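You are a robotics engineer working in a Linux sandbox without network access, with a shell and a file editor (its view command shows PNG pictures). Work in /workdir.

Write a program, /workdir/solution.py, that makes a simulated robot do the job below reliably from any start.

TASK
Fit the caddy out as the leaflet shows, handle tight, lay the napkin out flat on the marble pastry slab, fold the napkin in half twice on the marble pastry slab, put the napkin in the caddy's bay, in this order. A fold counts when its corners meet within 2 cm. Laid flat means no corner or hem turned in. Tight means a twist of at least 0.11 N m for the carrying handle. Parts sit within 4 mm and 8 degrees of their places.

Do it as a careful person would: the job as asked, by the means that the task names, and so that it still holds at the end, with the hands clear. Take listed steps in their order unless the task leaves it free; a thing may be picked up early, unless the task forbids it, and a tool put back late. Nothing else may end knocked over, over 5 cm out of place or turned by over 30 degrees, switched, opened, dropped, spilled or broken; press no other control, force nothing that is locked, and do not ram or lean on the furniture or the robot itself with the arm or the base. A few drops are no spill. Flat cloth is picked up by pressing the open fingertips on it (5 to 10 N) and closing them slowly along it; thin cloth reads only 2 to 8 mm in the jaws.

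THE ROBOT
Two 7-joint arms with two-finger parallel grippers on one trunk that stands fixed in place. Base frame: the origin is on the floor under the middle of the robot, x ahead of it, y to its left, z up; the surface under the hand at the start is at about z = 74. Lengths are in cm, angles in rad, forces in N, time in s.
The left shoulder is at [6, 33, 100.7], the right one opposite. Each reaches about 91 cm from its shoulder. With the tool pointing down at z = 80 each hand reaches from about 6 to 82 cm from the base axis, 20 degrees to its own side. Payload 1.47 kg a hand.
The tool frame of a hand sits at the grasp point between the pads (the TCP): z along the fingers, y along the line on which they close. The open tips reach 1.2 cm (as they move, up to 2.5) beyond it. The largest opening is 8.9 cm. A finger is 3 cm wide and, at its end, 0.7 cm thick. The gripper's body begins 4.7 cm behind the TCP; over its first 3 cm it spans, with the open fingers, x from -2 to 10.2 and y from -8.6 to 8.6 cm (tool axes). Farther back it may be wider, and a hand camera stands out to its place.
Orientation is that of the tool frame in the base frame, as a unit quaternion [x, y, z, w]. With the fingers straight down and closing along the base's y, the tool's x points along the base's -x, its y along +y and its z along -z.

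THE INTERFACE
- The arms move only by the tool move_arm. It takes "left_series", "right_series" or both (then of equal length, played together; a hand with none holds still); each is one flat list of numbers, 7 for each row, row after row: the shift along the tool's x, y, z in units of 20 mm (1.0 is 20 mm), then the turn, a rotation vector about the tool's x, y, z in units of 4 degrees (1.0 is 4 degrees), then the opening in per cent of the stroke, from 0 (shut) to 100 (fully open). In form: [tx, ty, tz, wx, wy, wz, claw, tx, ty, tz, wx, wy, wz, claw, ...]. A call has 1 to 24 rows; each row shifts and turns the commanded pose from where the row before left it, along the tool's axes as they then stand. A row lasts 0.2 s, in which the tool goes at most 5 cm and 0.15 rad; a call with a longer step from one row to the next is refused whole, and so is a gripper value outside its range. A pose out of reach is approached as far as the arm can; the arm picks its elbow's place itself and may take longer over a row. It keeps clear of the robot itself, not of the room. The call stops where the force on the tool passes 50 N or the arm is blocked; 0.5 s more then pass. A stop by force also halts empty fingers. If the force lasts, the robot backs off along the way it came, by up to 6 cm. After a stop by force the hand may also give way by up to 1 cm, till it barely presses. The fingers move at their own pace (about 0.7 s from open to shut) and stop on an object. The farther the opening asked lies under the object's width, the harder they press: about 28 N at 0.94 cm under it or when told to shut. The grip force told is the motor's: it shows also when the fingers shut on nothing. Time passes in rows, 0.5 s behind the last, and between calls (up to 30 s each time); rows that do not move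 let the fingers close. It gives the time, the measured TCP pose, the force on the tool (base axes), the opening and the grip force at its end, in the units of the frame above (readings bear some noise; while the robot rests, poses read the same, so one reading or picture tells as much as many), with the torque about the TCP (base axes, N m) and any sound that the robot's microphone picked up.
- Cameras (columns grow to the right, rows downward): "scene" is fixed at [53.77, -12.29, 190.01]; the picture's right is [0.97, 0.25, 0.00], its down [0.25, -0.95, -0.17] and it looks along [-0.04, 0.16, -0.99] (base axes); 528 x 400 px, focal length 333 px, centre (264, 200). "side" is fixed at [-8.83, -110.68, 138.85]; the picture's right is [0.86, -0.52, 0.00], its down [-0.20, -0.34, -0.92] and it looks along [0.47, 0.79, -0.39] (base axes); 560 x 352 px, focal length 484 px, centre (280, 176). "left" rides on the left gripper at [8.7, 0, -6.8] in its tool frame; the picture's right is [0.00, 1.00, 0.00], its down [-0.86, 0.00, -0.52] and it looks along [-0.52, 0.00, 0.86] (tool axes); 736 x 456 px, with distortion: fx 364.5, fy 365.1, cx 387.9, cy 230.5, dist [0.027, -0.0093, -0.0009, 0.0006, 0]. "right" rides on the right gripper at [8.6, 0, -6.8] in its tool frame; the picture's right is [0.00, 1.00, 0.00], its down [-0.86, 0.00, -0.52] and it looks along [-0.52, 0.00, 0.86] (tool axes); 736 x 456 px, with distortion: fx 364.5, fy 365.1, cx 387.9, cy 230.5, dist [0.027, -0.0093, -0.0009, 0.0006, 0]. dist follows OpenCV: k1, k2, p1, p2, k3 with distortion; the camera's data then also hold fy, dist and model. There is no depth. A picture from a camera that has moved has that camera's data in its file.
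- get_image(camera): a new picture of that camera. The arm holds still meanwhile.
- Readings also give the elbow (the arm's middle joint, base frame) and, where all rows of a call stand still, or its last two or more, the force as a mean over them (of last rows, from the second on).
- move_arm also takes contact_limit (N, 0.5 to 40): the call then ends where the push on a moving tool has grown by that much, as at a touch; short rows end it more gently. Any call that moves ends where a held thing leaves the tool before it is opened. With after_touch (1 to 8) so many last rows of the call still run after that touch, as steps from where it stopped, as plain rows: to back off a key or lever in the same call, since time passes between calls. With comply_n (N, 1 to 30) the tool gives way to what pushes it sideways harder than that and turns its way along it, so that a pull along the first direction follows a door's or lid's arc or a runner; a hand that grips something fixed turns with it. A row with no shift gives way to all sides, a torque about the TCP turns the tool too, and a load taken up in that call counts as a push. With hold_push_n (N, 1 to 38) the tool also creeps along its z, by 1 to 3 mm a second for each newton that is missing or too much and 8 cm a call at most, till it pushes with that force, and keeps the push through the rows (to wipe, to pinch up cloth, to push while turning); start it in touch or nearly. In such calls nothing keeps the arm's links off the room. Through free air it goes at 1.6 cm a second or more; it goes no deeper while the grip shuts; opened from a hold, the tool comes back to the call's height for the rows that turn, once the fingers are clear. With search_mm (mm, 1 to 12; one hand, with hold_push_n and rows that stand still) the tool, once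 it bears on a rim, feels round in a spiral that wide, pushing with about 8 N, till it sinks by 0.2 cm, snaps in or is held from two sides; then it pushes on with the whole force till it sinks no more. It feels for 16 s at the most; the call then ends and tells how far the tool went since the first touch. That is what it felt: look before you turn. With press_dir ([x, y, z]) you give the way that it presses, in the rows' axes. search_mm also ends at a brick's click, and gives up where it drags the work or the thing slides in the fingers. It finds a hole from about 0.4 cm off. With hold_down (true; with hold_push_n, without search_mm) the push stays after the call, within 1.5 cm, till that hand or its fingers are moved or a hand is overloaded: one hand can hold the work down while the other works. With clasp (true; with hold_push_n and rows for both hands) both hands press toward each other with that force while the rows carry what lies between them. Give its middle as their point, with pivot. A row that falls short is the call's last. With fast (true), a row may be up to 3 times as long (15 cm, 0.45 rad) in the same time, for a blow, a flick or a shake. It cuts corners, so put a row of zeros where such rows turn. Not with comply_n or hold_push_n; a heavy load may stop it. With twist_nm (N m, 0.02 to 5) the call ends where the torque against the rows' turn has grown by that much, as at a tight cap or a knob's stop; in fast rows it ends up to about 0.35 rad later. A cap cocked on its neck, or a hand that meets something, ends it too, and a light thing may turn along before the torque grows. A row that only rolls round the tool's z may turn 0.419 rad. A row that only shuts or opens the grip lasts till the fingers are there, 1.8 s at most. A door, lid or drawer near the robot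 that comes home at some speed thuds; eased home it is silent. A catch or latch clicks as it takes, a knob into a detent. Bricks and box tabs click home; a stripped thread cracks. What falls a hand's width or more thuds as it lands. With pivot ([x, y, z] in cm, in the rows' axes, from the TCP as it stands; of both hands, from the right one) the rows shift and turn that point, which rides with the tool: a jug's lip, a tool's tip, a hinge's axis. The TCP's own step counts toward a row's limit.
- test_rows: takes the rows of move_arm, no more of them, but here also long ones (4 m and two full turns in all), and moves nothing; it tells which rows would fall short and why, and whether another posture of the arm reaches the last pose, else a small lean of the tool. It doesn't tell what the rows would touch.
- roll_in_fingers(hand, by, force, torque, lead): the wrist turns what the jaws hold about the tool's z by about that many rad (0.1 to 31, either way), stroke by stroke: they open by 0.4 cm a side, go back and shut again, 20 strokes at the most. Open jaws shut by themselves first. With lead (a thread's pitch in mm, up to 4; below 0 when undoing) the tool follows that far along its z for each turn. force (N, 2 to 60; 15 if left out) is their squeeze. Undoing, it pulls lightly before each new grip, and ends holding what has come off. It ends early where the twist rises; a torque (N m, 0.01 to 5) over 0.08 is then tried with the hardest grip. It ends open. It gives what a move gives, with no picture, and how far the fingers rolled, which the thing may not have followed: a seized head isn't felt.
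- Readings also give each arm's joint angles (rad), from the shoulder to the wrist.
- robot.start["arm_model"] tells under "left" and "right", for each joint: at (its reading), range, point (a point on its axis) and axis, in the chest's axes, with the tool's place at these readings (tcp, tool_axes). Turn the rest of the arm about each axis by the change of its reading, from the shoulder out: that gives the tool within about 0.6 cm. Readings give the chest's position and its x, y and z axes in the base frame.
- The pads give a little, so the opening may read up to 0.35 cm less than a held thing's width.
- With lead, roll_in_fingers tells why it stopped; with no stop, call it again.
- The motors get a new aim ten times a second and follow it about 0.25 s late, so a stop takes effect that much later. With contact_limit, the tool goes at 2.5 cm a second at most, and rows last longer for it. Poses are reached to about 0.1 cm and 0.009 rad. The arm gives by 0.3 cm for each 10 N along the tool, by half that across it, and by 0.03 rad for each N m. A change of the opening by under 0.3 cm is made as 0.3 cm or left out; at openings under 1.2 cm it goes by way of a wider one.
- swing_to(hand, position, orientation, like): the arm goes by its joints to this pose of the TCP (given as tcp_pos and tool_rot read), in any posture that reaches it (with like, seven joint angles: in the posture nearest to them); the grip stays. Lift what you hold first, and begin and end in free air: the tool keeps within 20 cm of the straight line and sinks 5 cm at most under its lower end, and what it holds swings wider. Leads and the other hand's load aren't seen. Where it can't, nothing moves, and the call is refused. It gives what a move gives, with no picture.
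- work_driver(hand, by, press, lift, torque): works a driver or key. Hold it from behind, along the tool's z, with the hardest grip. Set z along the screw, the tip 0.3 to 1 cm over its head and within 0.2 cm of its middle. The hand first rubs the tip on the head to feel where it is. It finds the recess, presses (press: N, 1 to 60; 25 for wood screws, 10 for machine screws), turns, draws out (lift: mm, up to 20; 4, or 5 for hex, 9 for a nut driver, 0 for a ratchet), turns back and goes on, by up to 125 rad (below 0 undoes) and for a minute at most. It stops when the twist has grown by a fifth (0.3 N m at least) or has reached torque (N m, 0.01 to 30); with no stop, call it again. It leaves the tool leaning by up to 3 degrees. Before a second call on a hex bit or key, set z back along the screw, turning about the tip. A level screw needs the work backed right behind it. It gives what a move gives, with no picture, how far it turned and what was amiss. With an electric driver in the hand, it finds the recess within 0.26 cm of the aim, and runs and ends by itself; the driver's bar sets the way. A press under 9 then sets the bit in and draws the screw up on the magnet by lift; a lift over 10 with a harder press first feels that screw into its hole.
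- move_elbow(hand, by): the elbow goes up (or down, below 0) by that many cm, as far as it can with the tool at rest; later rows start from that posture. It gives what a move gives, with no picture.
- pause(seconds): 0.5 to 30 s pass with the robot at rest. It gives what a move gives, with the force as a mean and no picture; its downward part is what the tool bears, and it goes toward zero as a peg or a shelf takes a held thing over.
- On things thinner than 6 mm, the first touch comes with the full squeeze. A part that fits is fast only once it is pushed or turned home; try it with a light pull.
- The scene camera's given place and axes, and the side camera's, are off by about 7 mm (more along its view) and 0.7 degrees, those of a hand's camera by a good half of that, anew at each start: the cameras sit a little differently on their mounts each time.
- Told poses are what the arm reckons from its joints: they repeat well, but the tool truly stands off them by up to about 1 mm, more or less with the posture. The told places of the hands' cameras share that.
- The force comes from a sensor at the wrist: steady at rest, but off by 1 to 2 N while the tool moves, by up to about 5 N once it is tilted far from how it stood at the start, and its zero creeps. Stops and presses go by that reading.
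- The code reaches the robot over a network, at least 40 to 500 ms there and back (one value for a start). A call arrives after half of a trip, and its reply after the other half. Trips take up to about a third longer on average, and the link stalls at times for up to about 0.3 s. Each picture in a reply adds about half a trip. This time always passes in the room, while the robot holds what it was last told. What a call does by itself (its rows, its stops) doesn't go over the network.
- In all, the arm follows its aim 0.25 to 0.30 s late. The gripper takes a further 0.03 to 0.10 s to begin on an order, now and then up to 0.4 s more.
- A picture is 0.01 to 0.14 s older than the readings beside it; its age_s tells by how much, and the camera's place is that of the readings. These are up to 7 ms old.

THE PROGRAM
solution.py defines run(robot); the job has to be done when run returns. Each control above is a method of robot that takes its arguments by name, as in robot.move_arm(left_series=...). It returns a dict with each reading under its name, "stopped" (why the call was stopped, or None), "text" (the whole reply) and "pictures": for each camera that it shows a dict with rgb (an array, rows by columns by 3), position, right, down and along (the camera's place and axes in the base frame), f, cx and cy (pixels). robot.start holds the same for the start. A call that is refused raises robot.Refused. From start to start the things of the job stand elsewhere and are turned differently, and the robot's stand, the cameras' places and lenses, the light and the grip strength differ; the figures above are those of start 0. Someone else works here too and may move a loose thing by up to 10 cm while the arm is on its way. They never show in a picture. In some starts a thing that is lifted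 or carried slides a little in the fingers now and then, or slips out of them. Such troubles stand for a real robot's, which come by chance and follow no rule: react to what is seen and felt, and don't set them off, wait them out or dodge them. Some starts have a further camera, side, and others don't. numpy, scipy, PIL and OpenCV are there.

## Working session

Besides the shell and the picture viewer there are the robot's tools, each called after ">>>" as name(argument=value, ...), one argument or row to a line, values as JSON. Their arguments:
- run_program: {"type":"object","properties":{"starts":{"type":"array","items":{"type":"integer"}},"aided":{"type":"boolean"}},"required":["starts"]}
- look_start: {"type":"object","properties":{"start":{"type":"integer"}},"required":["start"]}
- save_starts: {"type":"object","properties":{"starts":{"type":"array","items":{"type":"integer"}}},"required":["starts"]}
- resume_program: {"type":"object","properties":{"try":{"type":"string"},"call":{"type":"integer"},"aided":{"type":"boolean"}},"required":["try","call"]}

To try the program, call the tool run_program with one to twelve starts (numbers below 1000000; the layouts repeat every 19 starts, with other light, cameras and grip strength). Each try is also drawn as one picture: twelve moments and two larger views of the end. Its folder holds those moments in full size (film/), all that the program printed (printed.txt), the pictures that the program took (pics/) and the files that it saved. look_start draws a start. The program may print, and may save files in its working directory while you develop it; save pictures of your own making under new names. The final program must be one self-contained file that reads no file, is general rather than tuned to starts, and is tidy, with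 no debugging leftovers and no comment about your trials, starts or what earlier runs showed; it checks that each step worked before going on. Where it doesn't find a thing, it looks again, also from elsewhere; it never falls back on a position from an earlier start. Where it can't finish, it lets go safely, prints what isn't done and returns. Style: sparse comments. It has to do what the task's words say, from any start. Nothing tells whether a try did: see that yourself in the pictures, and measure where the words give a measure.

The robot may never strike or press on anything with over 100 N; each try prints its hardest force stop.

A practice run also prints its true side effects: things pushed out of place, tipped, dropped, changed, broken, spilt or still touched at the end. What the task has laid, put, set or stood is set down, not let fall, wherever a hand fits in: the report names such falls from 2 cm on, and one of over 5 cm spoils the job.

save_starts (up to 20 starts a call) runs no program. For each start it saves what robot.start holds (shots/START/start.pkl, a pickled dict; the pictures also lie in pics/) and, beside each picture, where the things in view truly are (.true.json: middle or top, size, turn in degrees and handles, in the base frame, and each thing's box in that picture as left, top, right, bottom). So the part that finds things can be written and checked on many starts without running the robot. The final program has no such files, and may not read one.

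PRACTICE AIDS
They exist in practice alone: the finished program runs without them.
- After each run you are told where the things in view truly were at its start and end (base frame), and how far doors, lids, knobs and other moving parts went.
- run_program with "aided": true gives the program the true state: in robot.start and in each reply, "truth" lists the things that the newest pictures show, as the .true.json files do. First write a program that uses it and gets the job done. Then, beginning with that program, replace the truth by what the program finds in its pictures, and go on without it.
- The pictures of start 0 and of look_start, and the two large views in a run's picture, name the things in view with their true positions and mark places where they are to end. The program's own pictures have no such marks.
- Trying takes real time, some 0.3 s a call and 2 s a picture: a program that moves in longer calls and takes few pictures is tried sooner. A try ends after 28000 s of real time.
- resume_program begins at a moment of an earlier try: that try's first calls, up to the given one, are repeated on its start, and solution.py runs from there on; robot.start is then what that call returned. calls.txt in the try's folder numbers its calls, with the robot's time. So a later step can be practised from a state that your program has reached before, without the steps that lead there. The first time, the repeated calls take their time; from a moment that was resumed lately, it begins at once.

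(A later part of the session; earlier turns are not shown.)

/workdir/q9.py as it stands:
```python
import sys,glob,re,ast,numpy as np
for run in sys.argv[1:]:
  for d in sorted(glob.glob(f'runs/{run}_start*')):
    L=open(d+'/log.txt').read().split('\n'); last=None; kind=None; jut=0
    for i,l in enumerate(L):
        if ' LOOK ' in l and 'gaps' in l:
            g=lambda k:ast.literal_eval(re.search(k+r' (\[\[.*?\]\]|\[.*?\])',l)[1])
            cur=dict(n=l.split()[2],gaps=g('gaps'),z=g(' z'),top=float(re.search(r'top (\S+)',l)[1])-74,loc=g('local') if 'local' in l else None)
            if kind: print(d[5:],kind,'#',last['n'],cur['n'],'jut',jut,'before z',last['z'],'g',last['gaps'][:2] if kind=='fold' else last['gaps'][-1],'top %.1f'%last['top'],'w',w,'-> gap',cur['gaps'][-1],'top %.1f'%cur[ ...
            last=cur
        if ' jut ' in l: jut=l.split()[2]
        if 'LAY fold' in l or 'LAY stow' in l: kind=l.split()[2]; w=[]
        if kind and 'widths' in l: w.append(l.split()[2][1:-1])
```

```bash
cd /workdir; for r in 061 062 063 064; do grep -H "GAP [0-9]* 2 " runs/${r}_start*/log.txt | sed 's/runs\///; s/\/log.txt//' | cut -c1-330; done; python q9.py 064 | cut -c1-260
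```

```text
061_start58:[414/1142] GAP 26 2 1.95 place [37.7, -16.6] out [-0.71, 0.71] spines [[1.0, -0.01], [-0.01, -1.0]] q [[-0.1, -0.1, 0.4], [-0.7, -0.2, 1.4], [-1.7, -0.0, 0.1], [-2.0, 0.2, 0.1]]
061_start58:[431/1185] GAP 27 2 1.95 place [37.64, -16.47] out [-0.7, 0.71] spines [[1.0, -0.01], [-0.01, -1.0]] q [[0.1, 0.0, 0.4], [-0.5, -0.1, 1.1], [-1.6, 0.1, 0.1], [-1.8, 0.3, 0.1]]
061_start58:[514/1456] GAP 31 2 1.57 place [43.69, 2.1] out [-0.46, -0.89] spines [[0.98, 0.2], [-0.2, 0.98]] q [[0.6, 0.7, 2.5], [0.8, 0.8, 2.6], [0.6, 1.0, 1.7], [1.4, -0.2, 1.6]]
061_start64:[729/2238] GAP 42 2 1.35 place [57.27, -17.66] out [0.71, 0.7] spines [[-1.0, -0.02], [0.01, -1.0]] q [[-0.2, -0.3, 1.0], [0.0, -0.5, 0.8], [-0.8, -0.4, 0.5], [-1.1, 0.1, 0.3]]
062_start60:[302/725] GAP 21 2 1.07 0.73 m 0.9200000166893005 doubt 0.0 seen [[-0.2, -0.0], [0.2, 0.3], [0.5, 0.2], [0.6, 0.1]] q [[-0.2, -0.1, 0.8], [0.1, -0.2, 0.2], [0.4, -0.0, 0.1], [0.6, -0.0, 0.1]]
062_start60:[380/970] GAP 25 2 1.28 0.13 m 0.9700000286102295 doubt 0.0 seen [[0.2, 0.2], [0.3, 0.3]] q [[0.0, 0.3, 2.4], [-0.1, 0.5, 1.9], [-0.1, 1.0, 1.7], [0.1, 1.3, 1.6]]
062_start63:[404/979] GAP 24 2 2.2 1.2 m 0.9399999976158142 doubt 0.0 seen [[0.1, -0.2], [0.4, 0.6], [1.0, -0.5], [1.0, 0.3]] q [[1.3, -0.5, 1.2], [0.0, 0.5, 0.8], [-0.4, 0.7, 0.5], [0.6, 0.6, 0.2]]
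062_start63:[487/1208] GAP 28 2 0.83 0.37 m 0.8999999761581421 doubt 0.0 seen [[-0.0, 0.2], [0.3, 0.3]] q [[0.2, 0.3, 1.9], [0.1, 0.1, 1.7], [0.3, -0.5, 1.7], [0.8, -0.1, 1.7]]
062_start65:[272/702] GAP 21 2 1.47 0.6 m 0.9200000166893005 doubt 0.0 seen [[0.3, 0.1], [0.1, 0.2], [0.6, -0.1], [0.7, 0.3]] q [[0.1, 0.2, 0.5], [-0.5, 0.2, 0.5], [0.6, 0.3, 0.1], [0.9, -0.0, 0.1]]
062_start65:[345/923] GAP 25 2 1.55 0.31 m 0.9399999976158142 doubt 0.0 seen [[0.3, 0.1], [0.1, 0.3]] q [[0.4, 0.4, 2.0], [0.5, 0.4, 1.9], [0.0, 0.2, 1.7], [1.6, -0.1, 1.7]]
062_start67:[423/926] GAP 25 2 2.66 1.07 m 0.949999988079071 doubt 0.0 seen [[0.2, -0.3], [0.2, 0.3], [1.1, -0.3], [1.1, -0.1]] q [[0.0, -0.1, 1.0], [0.3, 0.4, 0.7], [0.9, -0.4, 0.7], [0.1, 2.1, 0.1]]
062_start67:[491/1131] GAP 29 2 1.24 0.3 m 0.9599999785423279 doubt 0.0 seen [[0.3, 0.1], [0.2, 0.3]] q [[0.1, -0.0, 2.3], [0.2, 0.0, 2.2], [0.6, -0.1, 2.1], [-0.5, 0.6, 2.1]]
062_start69:[736/1772] GAP 34 2 1.77 0.99 m 0.9700000286102295 doubt 0.0 seen [[0.1, 0.1], [0.0, 0.1], [0.6, -0.0], [0.9, 0.4]] q [[0.4, 0.2, 1.9], [0.1, 0.9, 0.9], [0.7, -0.1, 0.3], [0.8, 0.5, 0.2]]
062_start69:[806/1997] GAP 38 2 1.1 0.55 m 0.949999988079071 doubt 0.0 seen [[-0.0, -0.3], [0.3, 0.2]] q [[0.0, 0.1, 2.3], [0.2, 0.8, 2.3], [0.2, 0.7, 2.1], [0.7, 0.1, 1.7]]
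062_start75:[275/771] GAP 21 2 1.24 0.31 m 0.9399999976158142 doubt 0.0 seen [[0.1, 0.1], [-0.0, -0.0], [0.0, -0.2], [0.2, 0.1]] q [[0.2, 0.1, 1.3], [0.6, -0.0, 1.2], [0.1, -0.1, 0.4], [-0.1, -0.2, 0.2]]
062_start75:[343/959] GAP 25 2 1.43 0.58 m 0.9399999976158142 doubt 0.0 seen [[-0.0, -0.4], [0.2, 0.1]] q [[-0.1, 0.5, 2.2], [0.1, 0.2, 2.1], [0.9, 0.0, 1.7], [1.1, -0.2, 1.7]]
063_start76:[1324/3482] GAP 77 2 1.27 0.96 m 0.8600000143051147 doubt 0.0 seen [[0.1, 0.1], [0.1, 0.4], [0.3, -0.4], [1.0, 0.2]] q [[0.3, 0.2, 1.1], [1.1, -0.4, 0.8], [0.4, -0.4, 0.1], [0.9, -0.3, 0.1]]
063_start76:[1375/3721] GAP 79 2 3.14 0.22 m 0.9100000262260437 doubt 0.0 seen [[0.2, -0.0], [0.2, 0.2]] q [[0.3, 0.0, 1.0], [0.6, -0.3, 0.8], [0.6, -0.1, 0.1], [3.0, 1.1, 0.0]]
063_start76:[1451/3994] GAP 83 2 4.31 0.49 m 0.8600000143051147 doubt 0.0 seen [[0.5, -0.1], [0.3, 0.3]] q [[0.5, 0.5, 3.5], [1.0, 0.8, 2.2], [3.5, 3.1, 1.8], [1.7, 3.0, 1.7]]
063_start77:[920/2192] GAP 76 2 2.37 0.61 m 0.9599999785423279 doubt 0.0 seen [[0.5, 0.5], [0.9, 0.4], [0.9, 0.1], [0.7, 0.3]] q [[0.3, 0.5, 0.3], [-0.1, 1.9, 0.2], [0.9, -0.1, 0.1], [2.1, 2.1, 0.0]]
063_start77:[969/2323] GAP 78 2 3.3 0.56 m 0.9200000166893005 doubt 0.0 seen [[0.2, -0.1], [0.5, 0.3]] q [[0.1, -0.1, 0.4], [0.7, -0.2, 0.1], [0.1, 1.7, 0.1], [2.8, 1.9, 0.0]]
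063_start77:[1034/2490] GAP 82 2 3.36 0.9 m 0.8899999856948853 doubt 0.0 seen [[-0.1, 0.8], [0.3, 0.1]] q [[2.9, 1.8, 3.4], [0.6, -0.1, 2.7], [-0.1, 1.4, 2.2], [0.5, -0.0, 1.9]]
063_start78:[1292/2689] GAP 111 2 3.26 1.48 m 0.9100000262260437 doubt 0.0 seen [[0.8, 0.1], [0.8, 0.8], [1.8, -0.2], [1.1, 0.7]] q [[1.3, 0.8, 0.2], [0.7, 0.4, 0.1], [-0.8, 1.1, 0.1], [2.1, -0.3, 0.1]]
063_start78:[1343/2947] GAP 113 2 2.39 1.4 m 0.9100000262260437 doubt 0.0 seen [[0.9, 0.0], [0.2, 1.2]] q [[-0.9, 1.1, 0.8], [0.9, 0.3, 0.1], [0.6, 0.8, 0.1], [1.1, 0.1, 0.1]]
063_start78:[1390/3167] GAP 115 2 2.22 1.3700000047683716 m 0.800000011920929 doubt 0.0 seen [[0.6, -0.4], [0.7, 0.7]] q [[-0.9, 0.9, 1.2], [0.6, 0.3, 0.1], [0.8, -0.1, 0.1], [-0.1, 1.6, 0.1]]
063_start78:[1466/3453] GAP 119 2 2.42 0.49 m 0.9700000286102295 doubt 0.0 seen [[1.1, -0.2], [1.0, 0.3]] q [[1.2, 0.7, 3.1], [0.6, 2.0, 2.6], [2.4, 0.6, 2.5], [0.2, 1.3, 1.7]]
063_start79:[782/1864] GAP 57 2 8.19 1.16 m 0.9100000262260437 doubt 0.0 seen [[0.0, 0.9], [0.8, 0.1], [0.5, -0.2], [0.6, 0.2]] q [[0.2, 1.0, 0.5], [1.9, 0.0, 0.3], [1.0, -0.1, 0.2], [4.7, 7.3, 0.2]]
063_start79:[834/2068] GAP 59 2 2.74 0.63 m 0.9100000262260437 doubt 0.0 seen [[0.1, 0.5], [0.7, 0.4]] q [[0.2, 0.5, 0.6], [1.9, 1.8, 0.3], [2.8, -0.0, 0.3], [0.6, 0.1, 0.1]]
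063_start79:[911/2269] GAP 63 2 2.46 0.46 m 0.8999999761581421 doubt 0.0 seen [[0.4, -0.1], [0.2, 0.3]] q [[0.4, 0.1, 2.8], [0.6, 1.6, 1.8], [0.3, 0.5, 1.6], [1.5, 1.9, 1.6]]
063_start80:[1075/2473] GAP 71 2 2.41 1.37 m 0.9300000071525574 doubt 0.0 seen [[-0.1, -0.0], [0.5, 0.2], [0.8, 0.1], [1.2, 0.2]] q [[-0.0, 0.3, 1.4], [0.4, 0.1, 1.2], [1.4, 0.3, 0.2], [2.0, -0.4, 0.2]]
063_start80:[1130/2714] GAP 73 2 2.46 0.83 m 0.9100000262260437 doubt 0.0 seen [[-0.2, -0.2], [0.5, 0.4]] q [[0.1, 0.3, 0.8], [0.1, 0.4, 0.7], [0.7, 0.6, 0.1], [2.4, 0.8, 0.1]]
063_start81:[733/1680] GAP 54 2 2.6 0.65 m 0.9200000166893005 doubt 0.0 seen [[0.5, 0.2], [0.5, 0.5], [0.7, -0.2], [0.7, 0.1]] q [[1.7, 1.2, 1.7], [0.0, 0.5, 0.2], [0.9, -0.6, 0.2], [0.2, -0.2, 0.1]]
063_start81:[786/1868] GAP 56 2 2.67 0.18 m 0.949999988079071 doubt 0.0 seen [[0.5, 0.5], [0.4, 0.6]] q [[1.6, 1.5, 1.7], [0.1, 0.5, 0.1], [0.7, -0.0, 0.1], [1.3, -0.6, 0.1]]
063_start81:[860/2115] GAP 60 2 2.53 0.31 m 0.8899999856948853 doubt 0.0 seen [[0.3, 0.2], [0.3, 0.5]] q [[1.4, 1.3, 3.3], [0.4, 0.2, 1.7], [-0.1, 0.6, 1.7], [0.9, -0.6, 1.7]]
063_start83:[830/1824] GAP 71 2 1.3 0.77 m 0.9300000071525574 doubt 0.0 seen [[-0.0, -0.0], [0.2, 0.2], [0.4, -0.5], [0.7, -0.1]] q [[0.1, 0.1, 0.4], [-0.2, -0.1, 0.1], [0.8, -0.4, 0.1], [1.1, -0.6, 0.1]]
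063_start83:[881/2028] GAP 73 2 2.06 0.21 m 0.9300000071525574 doubt 0.0 seen [[0.1, 0.1], [0.1, 0.3]] q [[0.1, 0.2, 0.4], [-0.2, 0.0, 0.1], [0.8, -0.3, 0.1], [1.7, -0.7, 0.1]]
063_start83:[955/2214] GAP 77 2 1.66 0.46 m 0.9399999976158142 doubt 0.0 seen [[0.2, -0.1], [0.2, 0.3]] q [[0.7, 0.3, 3.0], [0.1, 0.9, 2.9], [-0.7, 0.5, 2.1], [-0.1, 0.6, 1.8]]
063_start85:[1628/3661] GAP 103 2 3.91 1.93 m 0.949999988079071 doubt 0.0 seen [[0.7, -0.0], [0.1, 0.6], [1.8, -0.3], [1.8, 0.3]] q [[0.9, -0.3, 0.6], [3.7, 1.4, 0.2], [-0.1, 0.4, 0.1], [1.7, 0.0, 0.1]]
063_start85:[1643/3720] GAP 104 2 3.91 2.11 m 0.9399999976158142 doubt 0.0 seen [[0.5, -0.2], [0.1, 0.5], [2.1, -0.2], [2.0, 0.5]] q [[0.8, -0.3, 0.4], [3.6, 1.3, 0.2], [-0.2, 0.3, 0.1], [1.7, -0.1, 0.1]]
063_start85:[1694/3917] GAP 106 2 3.86 0.67 m 0.9399999976158142 doubt 0.0 seen [[0.2, -0.3], [0.0, 0.4]] q [[0.2, -0.2, 0.2], [3.2, 1.8, 0.2], [-0.3, 0.2, 0.1], [1.8, 1.5, 0.1]]
063_start85:[1755/4117] GAP 110 2 3.63 1.7100000381469727 m 0.7799999713897705 doubt 0.0 seen [[0.6, 1.6], [0.4, 0.3]] q [[1.1, 1.9, 2.5], [3.4, 2.0, 2.4], [0.1, 0.2, 2.2], [0.9, 0.3, 1.8]]
063_start85:[1767/4143] GAP 111 2 3.67 0.92 m 0.8500000238418579 doubt 0.0 seen [[0.4, 1.2], [0.4, 0.3]] q [[0.4, 1.5, 2.3], [-0.1, 0.2, 2.2], [3.4, 1.9, 2.2], [0.8, 0.2, 1.8]]
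063_start89:[730/1674] GAP 62 2 2.35 1.44 m 0.8999999761581421 doubt 0.0 seen [[0.6, 0.1], [0.1, 0.2], [1.5, -0.2], [1.5, 0.0]] q [[1.4, 0.9, 2.1], [0.2, 0.1, 0.9], [1.5, -0.3, 0.1], [1.7, -0.3, 0.1]]
063_start89:[779/1847] GAP 64 2 5.35 0.33 m 0.9100000262260437 doubt 0.0 seen [[-0.0, 0.1], [0.2, 0.3]] q [[0.8, 0.7, 2.3], [0.1, 0.2, 0.1], [3.5, 1.8, 0.1], [5.4, 1.2, 0.1]]
063_start89:[852/2067] GAP 68 2 2.97 0.43 m 0.9300000071525574 doubt 0.0 seen [[-0.0, 0.3], [0.2, -0.0]] q [[0.6, 0.8, 3.1], [0.3, 0.6, 2.9], [0.1, -0.0, 1.7], [2.1, 2.1, 1.6]]
063_start93:[1104/2288] GAP 102 2 1.62 0.57 m 0.949999988079071 doubt 0.0 seen [[0.1, -0.2], [0.0, 0.1], [0.4, -0.2], [-0.1, -0.1]] q [[0.1, 0.1, 1.3], [0.8, 0.6, 1.1], [-0.2, -0.3, 0.2], [0.5, -0.0, 0.2]]
063_start93:[1159/2444] GAP 104 2 3.0 0.52 m 0.9599999785423279 doubt 0.0 seen [[-0.0, -0.4], [0.1, 0.1]] q [[0.5, 0.7, 1.1], [-0.0, -0.1, 1.0], [0.1, 0.3, 0.1], [2.0, 1.8, 0.0]]
063_start93:[1231/2651] GAP 108 2 3.06 0.47 m 0.8899999856948853 doubt 0.0 seen [[-0.3, -0.0], [0.2, 0.0]] q [[2.9, 1.6, 3.4], [0.6, 0.2, 2.3], [0.8, 0.0, 1.7], [0.6, 1.1, 1.7]]
063_start94:[1159/2596] GAP 79 2 1.18 0.54 m 0.9300000071525574 doubt 0.0 seen [[0.1, 0.3], [0.2, 0.2], [0.5, 0.0], [0.6, 0.5]] q [[0.5, 0.6, 1.1], [-0.1, 0.2, 0.6], [0.2, 0.4, 0.1], [0.7, 0.0, 0.1]]
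063_start94:[1211/2832] GAP 81 2 2.54 0.21 m 0.949999988079071 doubt 0.0 seen [[0.2, 0.2], [0.1, 0.3]] q [[0.5, 0.3, 0.5], [-0.1, 0.1, 0.4], [1.9, -0.2, 0.1], [1.9, 1.6, 0.1]]
063_start94:[1281/3107] GAP 85 2 2.07 0.43 m 0.9599999785423279 doubt 0.0 seen [[0.4, 0.1], [-0.0, 0.3]] q [[0.2, 0.2, 2.6], [1.3, 1.4, 2.6], [-0.5, 0.4, 2.4], [0.1, 0.3, 1.8]]
064_start100:[410/1128] GAP 32 2 9.47 1.7799999713897705 m 0.6399999856948853 doubt 0.0 seen [[0.1, -0.1], [0.2, 0.3], [-0.1, 0.1], [0.0, 0.3]] q [[0.7, 0.2, 1.2], [4.8, 8.1, 0.3], [-0.0, 0.1, 0.2], [0.1, 0.1, 0.1]]
064_start103:[571/1608] GAP 33 2 2.6 0.8 m 0.949999988079071 doubt 0.0 seen [[-0.0, 0.1], [0.1, 0.3], [-0.1, 0.9], [0.1, 0.5]] q [[2.1, -0.1, 0.2], [-0.2, -0.0, 0.1], [0.1, -0.4, 0.1], [2.4, 0.0, 0.1]]
064_start103:[594/1666] GAP 36 2 2.6 1.15 m 0.9300000071525574 doubt 0.0 seen [[-0.3, -0.2], [0.1, 0.2], [-0.0, 1.0], [0.3, 0.6]] q [[1.9, -0.0, 0.2], [-0.3, -0.1, 0.1], [0.1, -0.4, 0.1], [2.3, -0.0, 0.1]]
064_start104:[654/1719] GAP 42 2 3.09 2.42 m 0.9399999976158142 doubt 0.0 seen [[1.0, 0.4], [0.9, 1.4], [0.8, 2.1], [-0.0, 2.5]] q [[1.0, 1.2, 1.5], [1.1, 2.3, 0.6], [2.3, -0.1, 0.5], [0.0, 1.8, 0.1]]
064_start104:[677/1772] GAP 45 2 3.13 2.68 m 0.8999999761581421 doubt 0.0 seen [[0.7, 0.1], [0.9, 1.2], [1.0, 2.3], [0.2, 2.6]] q [[0.9, 1.1, 1.2], [1.1, 2.2, 0.4], [2.3, -0.1, 0.3], [0.1, 1.8, 0.1]]
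064_start107:[464/1344] GAP 32 2 1.53 0.4 m 0.9100000262260437 doubt 0.0 seen [[-0.0, 0.1], [0.1, 0.2], [0.3, -0.1], [-0.0, -0.0]] q [[0.0, 0.7, 1.2], [1.0, -0.1, 0.2], [-0.6, 0.3, 0.1], [0.2, -0.1, 0.1]]
064_start107:[557/1630] GAP 38 2 1.61 0.08 m 0.9399999976158142 doubt 0.0 seen [[-0.0, 0.2], [0.0, 0.2]] q [[-0.1, 0.5, 2.9], [0.5, 0.6, 2.7], [0.0, 0.3, 1.9], [0.9, 0.6, 1.7]]
064_start109:[336/884] GAP 30 2 0.79 0.49 m 0.9300000071525574 doubt 0.0 seen [[0.3, 0.1], [0.2, 0.3], [-0.1, -0.0], [0.2, -0.0]] q [[0.2, 0.1, 0.6], [0.2, -0.2, 0.6], [0.1, -0.1, 0.5], [0.3, -0.5, 0.1]]
064_start109:[412/1200] GAP 36 2 1.45 0.21 m 0.9599999785423279 doubt 0.0 seen [[0.4, 0.2], [0.4, 0.0]] q [[0.5, -0.1, 2.7], [0.1, 0.6, 1.8], [0.4, 0.7, 1.7], [0.7, 0.9, 1.7]]
064_start111:[446/1349] GAP 31 2 4.61 0.67 m 0.8999999761581421 doubt 0.0 seen [[0.2, -0.1], [0.2, 0.4], [-0.3, -0.0], [0.4, -0.1]] q [[0.3, 0.3, 1.1], [0.2, 0.1, 0.4], [2.9, 3.5, 0.2], [0.5, -0.3, 0.1]]
064_start125:[539/1491] GAP 32 2 0.99 0.63 m 0.949999988079071 doubt 0.0 seen [[-0.0, -0.0], [0.4, 0.4], [0.0, -0.1], [0.0, 0.3]] q [[-0.2, -0.4, 0.4], [0.5, -0.2, 0.4], [-0.2, 0.5, 0.4], [0.3, -0.2, 0.1]]
064_start125:[625/1760] GAP 38 2 1.18 0.43 m 0.9800000190734863 doubt 0.0 seen [[-0.2, 0.3], [0.3, 0.4]] q [[0.6, 0.2, 2.6], [0.4, 0.8, 1.9], [0.2, 0.4, 1.8], [1.2, 0.5, 1.6]]
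064_start99:[331/926] GAP 28 2 10.91 6.380000114440918 m 0.3400000035762787 doubt 0.0 seen [[-0.1, 3.3], [0.4, 0.2], [0.2, 0.0], [0.3, 0.0]] q [[7.0, 7.6, 0.3], [0.3, -0.2, 0.2], [-0.0, -0.5, 0.2], [0.1, -0.4, 0.1]]
064_start100 fold # 28 30 jut 2.24 before z [0.1, -1.6, -1.0, 0.2] g [0.1, 0.6] top 0.8 w ['0.2', '0.2', '0.2'] -> gap 9.5 top 2.3 [[-1.3, -2.1], [3.4, 6.1], [-0.7, -2.0], [-1.4, -2.1]] [0.1, 0.3, 1.2, 0.2]
064_start103 fold # 29 31 jut 2.3 before z [-0.9, -1.5, 0.1, 0.4] g [0.6, 0.7] top 1.6 w ['0.24', '0.24', '0.24'] -> gap 2.6 top 1.5 [[-1.0, -0.3], [-1.3, 0.0], [1.3, 0.2], [1.0, 0.1]] [0.1, 0.1, 0.1, 0.2]
064_start104 fold # 38 40 jut 2.24 before z [-0.1, 0.8, 0.1, -0.2] g [1.8, 1.9] top 3.9 w ['0.2', '0.2', '0.2'] -> gap 3.1 top 2.7 [[1.3, -1.4], [-0.1, 1.0], [-1.1, 0.5], [-0.1, -0.1]] [0.5, 0.6, 0.1, 1.5]
064_start105 fold # 25 27 jut 2.0 before z [0.1, 0.2, -0.5, -1.5] g [0.9, 1.1] top 3.1 w [] -> gap 33.1 top 3.1 [[-0.5, -16.2], [0.3, -16.5], [0.0, 16.1], [0.2, 16.6]] [0.1, 0.2, -0.5, -1.5]
064_start107 fold # 28 30 jut 2.23 before z [0.1, 0.2, 0.1, -1.6] g [1.0, 1.8] top 0.9 w ['1.33', '1.33', '0.18'] -> gap 1.5 top 1.9 [[-0.7, -0.1], [0.8, 0.2], [0.0, 0.3], [-0.1, -0.5]] [0.1, 0.2, 0.1, 1.2]
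064_start107 stow # 33 36 jut 2.38 before z [0.1, 0.2, 0.1, 1.3] g 1.4 top 1.4 w ['0.37', '0.33', '0.33'] -> gap 1.6 top 3.3 [[-0.3, -0.2], [0.2, 0.1], [-0.5, -0.1], [0.6, 0.2]] [1.9, 2.7, 2.9, 1.7]
064_start109 fold # 26 28 jut 2.0 before z [-0.8, -1.1, 0.1, 0.7] g [0.6, 0.8] top 0.9 w ['0.25', '0.2', '0.2'] -> gap 0.8 top 1.5 [[0.0, -0.0], [-0.0, 0.3], [0.1, -0.3], [-0.1, 0.1]] [0.6, 0.6, 0.1, 0.5]
064_start109 stow # 31 34 jut 2.44 before z [0.6, 0.6, 0.1, 0.5] g 0.8 top 1.4 w ['0.4', '0.35', '0.35'] -> gap 1.4 top 3.2 [[-0.1, -0.2], [0.2, -0.4], [0.2, 0.7], [-0.3, -0.0]] [1.7, 1.7, 2.7, 1.8]
064_start111 fold # 27 29 jut 1.98 before z [0.5, 0.1, -1.4, -0.1] g [0.7, 1.4] top 3.3 w ['0.23', '0.2', '0.2'] -> gap 4.6 top 3.6 [[-0.8, 0.8], [-0.5, 1.2], [-0.6, 0.6], [2.0, -2.6]] [0.4, 0.1, 1.1, 0.2]
064_start125 fold # 28 30 jut 1.93 before z [-0.3, -0.9, 0.1, 0.3] g [0.4, 0.9] top 1.4 w ['0.23', '0.23', '0.23'] -> gap 1.0 top 1.7 [[-0.3, -0.3], [-0.3, 0.6], [0.2, -0.1], [0.4, -0.1]] [0.4, 0.4, 0.1, 0.4]
064_start125 stow # 33 36 jut 2.42 before z [0.5, 0.4, 0.1, 0.4] g 1.0 top 1.7 w ['0.44', '0.4', '0.4'] -> gap 1.2 top 3.2 [[-0.4, 0.0], [0.6, 0.1], [-0.0, 0.2], [-0.2, -0.4]] [1.8, 1.6, 2.6, 1.9]
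064_start99 fold # 24 26 jut 2.13 before z [-0.9, -1.7, 0.1, 0.2] g [0.5, 1.3] top 1.0 w ['0.21', '0.21', '0.21'] -> gap 10.9 top 1.9 [[-1.9, -2.2], [5.3, 6.1], [-1.8, -2.1], [-1.6, -1.9]] [0.2, 0.3, 0.1, 0.2]
```

```bash
cd /workdir; python sm.py 064 | cut -c1-420; python sm.py 063 | cut -c1-420
```

```text
96:  #10=26 turn+ #11=29 chord+[T17>28] #13=40 chord+[F26>28] #15=38 chord-[T22>26] #16=67 chord-[T25>27] #18=74 part- #19=87d3.4 hem+ s2 #20=98d0.8 half+ F0.78 s2 #26=51 S1 G0.2/0.9 G0.7/0.8 hem+U s2 #31=86d3.6 hem+ s2 #33=98d2.2
99:  #10=27 turn+ #11=30 chord-[T18>27] #12=85d3.9 hem+ s2 #13=100d0.6 half+ F0.24 s2 #18=51 S1 G0.5/0.4 G0.2/0.6 slide+ #24=49 S1 fold- #26=26 S2 G10./6.3 part- #29=31 NOPLAN chord+[T18>25] #30=64 turn+ #31=66 part- #32=94d1.1 s1 s1 s1 #33=95d1.2 hem- s2 #34=97d0.7 half+ F0.81 s2 #39=50 S1 G2.7/3.3 G0.5/1.3 s1 #44=50
100:  #10=30 turn+ #11=32 part+ #12=60 part+ #13=90d3.3 hem+ s2 #15=99d0.8 half+ F0.29 s2 #20=51 S1 G0.8/0.4 G0.1/0.5 slide+ #26=49 S1 slide+ #28=48 S1 fold- #30=26 S2 G9.4/1.7 part- #33=30 chord+[T16>26] #34=29 chord+[T24>26] #35=29 part- #36=73 hem+ s2 #37=89d3.4
101:  #10=26 turn+ #11=29 part+ #12=63 hem+!!! s2 #13=95d1.5 s1 s1 s1 #14=95d1.2 s1 s1 #15=95d0.8 half+ F0.53 s2 #20=49 S1 G2.1/1.5 G0.5/0.5 s1 #25=49 S1 G2.0/1.6 G0.5/0.5 hem+U s2 #31=83d5.0 hem+!!! s2 #33=78 hem-!!!!!! #35=27 chord-[T24>26] #36=39 part- #37=44
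103:  #10=31 turn+ #11=34 chord-[T13>22] #12=77 turn+ #13=57 chord+[T23>27] #14=85d5.0 hem+ s2 #15=85d5.2 s1 s1 s1 #16=93d4.2 s1 s1 s1 #17=97d0.6 hem+ s2 #18=99d0.5 half+ F0.49 s2!!! #23=52 S1 G0.6/1.3 G0.5/0.9 slide+ #29=51 S1 fold- #31=27 S2 G2.6/0.8 s1 #34=27 S2 G2.6/1.1 tip- #37=48 turn+ #38=49
104:  #10=27 turn+ #11=27 chord+[T17>23] #12=70 turn+ #13=56 chord+[T26>28] #14=72 turn+ #15=54 part+ #16=74 hem- s2 HALT #17=96d1.1 s1 #18=98d1.9 hem- s2 #19=99d0.6 half+ F0.23 s2 #24=51 S1 G2.1/0.7 G0.5/0.7 s1 #30=46 S1 G1.6/7.2 G1.8/7.1 slide+ #36=48 S1 slide+ #38=47 S1 fold- #40=25 S2 G3.0/2.4 s1 #43=25 S2 G3.1/2.6 tip- #46=27
105:  #10=27 turn+ #11=30 chord+[T17>23] #12=31 chord-[T15>23] #13=75 hem- s2 #14=95d0.9 half+ F0.48 s2 #19=49 S1 G1.0/0.4 G0.8/0.9 slide+ #25=50 S1 fold-!! #27=50 S1 NOPLAN slide+ #29=48 S1 slide+ #31=49 S1 slide+ #33=48 S1 slide+ #35=48 S1 NOPLAN tip+ #36=54 part+ #37=73 turn+ #38=70 hem+ #39=73 hem+ #40=71 hem+ #41=68
107:  #10=26 turn+ #11=29 chord+[T17>22] #12=66 turn+ #13=55 part+ #14=69 hem- s2 HALT #15=98d0.7 half+ F0.35 s2 #20=52 S1 G0.8/0.7 G1.0/0.5 slide+ #26=50 S1 slide+ #28=49 S1 fold- #30=26 S2 G1.5/0.4 slide+ #33=25 S2 stow- #36=26 S2 G1.6/0.0
109:  #10=28 turn+ #11=31 chord-[T13>21] #13=83d3.7 hem+ s2 #15=98d0.7 half+ F0.29 s2 #20=50 S1 G0.5/0.7 G0.8/0.3 slide+ #26=50 S1 fold- #28=26 S2 G0.7/0.4 slide+ #31=25 S2 stow- #34=26 S2 G1.4/0.2
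110:  #10=27 turn+ #11=32 chord-[T18>23] #12=80 turn+ #13=61 hem- s2 #14=98d0.7 hem+ s2 #15=100d0.7 half+ F0.66 s2 #20=50 S1 G1.6/1.6 G2.0/2.2 s1 s1 #25=50 S1 G1.6/1.6 G2.2/2.2 hem+U s2 #30=93d2.0 s1 s1 #31=93d2.1 hem- NOPLAN s1 s1 #32=94d2.7 s1 s1 s1 #34=94d2.1 hem-x0 #35=92d2.6 hem+x0 #36=91d2.8
111:  #10=29 turn+ #11=40 chord+[F24>29] #12=42 part+ #13=43 part- #14=65 hem- s2 #15=98d0.6 half+ F0.82 s2 #21=51 S1 G0.6/0.4 G0.6/0.9 slide+ #27=52 S1 fold- #29=26 S2 G4.6/0.6 part- #32=29 chord+[F16>28] #34=48 turn+ #35=48 part- #36=76 chord+[T19>20] #37=71
125:  #10=26 turn+ #11=28 chord+x0 #12=31 chord+[T18>25] #13=81 turn+ #14=58 part- #15=95d1.4 hem+x0 #16=93d2.5 hem+ s2 #17=98d0.9 half+ F0.58 s2 #22=51 S1 G0.3/0.5 G0.7/0.7 slide+ #28=50 S1 fold- #30=26 S2 G0.9/0.6 slide+ #33=24 S2 stow- #36=26 S2 G1.1/0.4
76:  #40=31 turn+ #41=31 chord-[T17>25] #42=83d5.3 hem+ s2 #44=97d1.7 hem+ s2 #45=98d1.7 s1 #46=98d0.8 half+ F1.18 s2 #51=50 S1 G0.1/2.3 G1.3/1.2 s1 #53=51 S1 G0.5/4.9 G1.2/2.9 hem+Ux0 #54=49 hem+ s2 #55=49 tip- #56=30 part- #57=46 tip+x0 #58=45 part- #59=79 hem+ s2 #60=98d1.0 s1 #61=98d0.9 half+ F0.9 s2 #65=49 S1 G1.1/2.2 G0.8/2.2 s1 s1 #66=51 S1 G3.6/6.0 G0.5/5.7 hem+U s2 #67=80 hem- s2 #68=99d0.7 half+ F0.42 s2 #7
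77:  #49=26 turn+ #50=30 chord+[T17>25] #52=40 chord+[F25>28] #54=40 part- #55=76 turn+ #56=58 chord+[T20>26] #58=83d3.6 hem+ s2 #60=95d1.8 s1 s1 #62=95d2.7 hem- s2 #64=98d1.7 s1 #66=98d0.6 half+ F0.87 s2 #70=51 S1 G2.1/1.5 G2.3/0.7 s1 #72=51 S1 G2.3/1.5 G2.3/0.6 slide+ #74=51 S1 fold- #76=26 S2 G2.3/0.6 slide+ #77=26 S2 stow+ #78=26 S2 G3.3/0.5 slide+ #79=26 S2 stow- #82=26 S2 G3.3/0.9
78:  #89=26 turn+ #90=30 chord-[T17>26] #91=88d3.3 hem+ s2 #93=97d1.5 s1 s1 #94=98d1.2 s1 #95=98d1.2 hem- s2 #96=95d1.5 s1 s1 s1 #97=97d0.8 half+x1 #98=91d1.9 s1 s1 s1 #99=92d1.8 s1 s1 s1 #100=92d1.8 s1 s1 #101=92d1.8 hem- s2 #102=98d0.9 half+ F0.86 s2 #106=51 S1 G1.8/1.1 G1.8/1.9 s1 #107=51 S1 G1.8/1.7 G1.8/1.2 slide+ #109=51 S1 fold- #111=27 S2 G3.2/1.4 slide+ #112=27 S2 stow+ #113=26 S2 G2.3/1.4 slide+ #114=26 S2 
79:  #40=26 turn+ #41=32 chord-[T20>27] #42=81 hem+ s2 #43=85d4.3 hem+ s2 #44=98d1.3 s1 #45=98d1.1 hem- s2 #46=97d1.2 s1 #47=97d0.8 half+ F0.4 s2 #51=49 S1 G1.6/2.0 G1.0/0.6 s1 #53=50 S1 G1.5/1.8 G1.0/0.8 slide+ #55=50 S1 fold- #57=27 S2 G8.1/1.1 slide+ #58=25 S2 stow+ #59=26 S2 G2.7/0.6 slide+ #60=25 S2 stow+ #63=25 S2 G2.4/0.4
80:  #49=27 turn+ #50=32 chord-[T19>26] #51=83d4.1 hem+ s2 #52=88d3.5 hem+ s2 #53=97d1.5 s1 s1 #54=100d0.7 hem+ s2 #55=99d0.6 half+ F1.31 s2 #59=53 S1 G3.2/3.5 G2.6/2.5 s1 s1 #60=52 S1 G3.3/3.4 G2.8/2.5 hem+U s2 #61=60 part- #62=82d5.1 hem+ s2 #63=100d0.6 half+ F0.83 s2 #67=50 S1 G0.6/0.8 G0.7/1.0 slide+ #69=51 S1 fold- #71=27 S2 G2.4/1.3 slide+ #72=26 S2 stow+ #73=26 S2 G2.4/0.8 slide+ #74=26 S2
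81:  #40=30 turn+ #41=34 part+ #42=57 part+ #43=86d4.0 hem+ s2 #44=98d1.0 half+ F0.81 s2 #48=50 S1 G2.3/0.9 G0.7/0.6 slide+ #50=50 S1 slide+ #52=49 S1 fold- #54=26 S2 G2.6/0.6 slide+ #55=26 S2 stow+ #56=27 S2 G2.6/0.1 slide+ #57=26 S2 stow+ #60=26 S2 G2.5/0.3
83:  #56=28 turn+ #57=29 chord+[T19>24] #59=53 turn+ #60=53 part+ #61=63 hem+ s2 #63=97d0.8 half+ F0.84 s2 #67=50 S1 G0.6/0.4 G0.3/0.6 slide+ #69=50 S1 fold- #71=26 S2 G1.3/0.7 slide+ #72=24 S2 stow+ #73=26 S2 G2.0/0.2 slide+ #74=26 S2 stow- #77=27 S2 G1.6/0.4
85:  #84=27 turn+ #85=29 chord+[T18>22] #86=65 turn+ #87=61 part- #88=69 turn+ #89=60 part- #90=64 hem+ s2 #91=93d5.2 s1 s1 s1 #92=95d1.5 s1 s1 s1 #93=95d1.3 s1 s1 #94=96d1.3 hem- NOPLAN s1! s1 #95=98d0.7 half+ F0.34 s2 #99=51 S1 G2.5/1.1 G0.5/0.1 slide+ #101=50 S1 fold- #103=25 S2 G3.9/1.9 s1 #104=26 S2 G3.9/2.1 slide+ #105=26 S2 stow+ #106=26 S2 G3.8/0.6 slide+ #107=25 S2 stow- #110=26 S2 G3.6/1.7 s1 #111=26 S2 G3.
89:  #47=28 turn+ #48=30 chord-[T18>24] #49=61 turn+ #50=54 part+ #51=72 hem+ s2 #52=99d0.8 half+ F0.74 s2 #56=51 S1 G0.1/0.3 G0.3/0.4 slide+ #58=51 S1 slide+ #60=49 S1 fold- #62=25 S2 G2.3/1.4 slide+ #63=25 S2 stow+ #64=26 S2 G5.3/0.3 slide+ #65=26 S2 stow- #68=26 S2 G2.9/0.4
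91:  #40=27 turn+ #41=28 tip- #42=25 turn+ #43=27 tip+x0 #44=27 tip+ #45=44 turn+ #46=45 tip+ #47=42 turn+ #48=42 tip- #49=38 turn+ #50=46 tip+ #51=46 tip- #52=47 turn+ #53=46 tip+x1 #54=46 tip- #55=34 tip+ #56=37 tip+ #57=38 turn+ #58=43 tip- #59=36 turn+ #60=38 tip+ #61=33 tip- #62=31 tip+ #63=32 turn+ #64=34 tip+ #65=38 tip- #66=28 turn+ #67=28 tip- #68=36
93:  #89=28 turn+ #90=34 chord-[T15>22] #91=78 part+ #92=85d5.2 hem+ s2 #93=89d3.5 hem+ s2 #94=98d0.7 half+ F0.56 s2 #98=51 S1 G1.5/1.4 G1.2/0.9 s1 #99=51 S1 G1.1/1.5 G1.2/0.8 slide+ #100=51 S1 fold- #102=26 S2 G1.6/0.5 slide+ #103=26 S2 stow+ #104=26 S2 G3.0/0.5 slide+ #105=26 S2 stow- #108=26 S2 G3.0/0.4
94:  #57=29 turn+ #58=35 chord-[T13>14] #59=63 turn+ #60=54 part+ #61=81 hem- s2 #62=96d0.7 half+ F1.14 s2 #66=46 S1 G1.0/2.1 G2.9/2.2 s1 s1 #67=45 S1 G1.4/2.9 G3.6/2.1 hem+U s2 #68=84d4.4 hem+ s2 #69=86d4.4 s1 s1 s1 #70=84d4.7 hem- s2 #71=98d0.5 half+ F0.92 s2 #75=51 S1 G1.0/0.4 G0.7/0.9 slide+ #77=49 S1 fold- #79=26 S2 G1.1/0.5 slide+ #80=26 S2 stow+ #81=26 S2 G2.5/0.2 slide+ #82=26 S2 stow- #85=27 S2 G2.0/0.4
```

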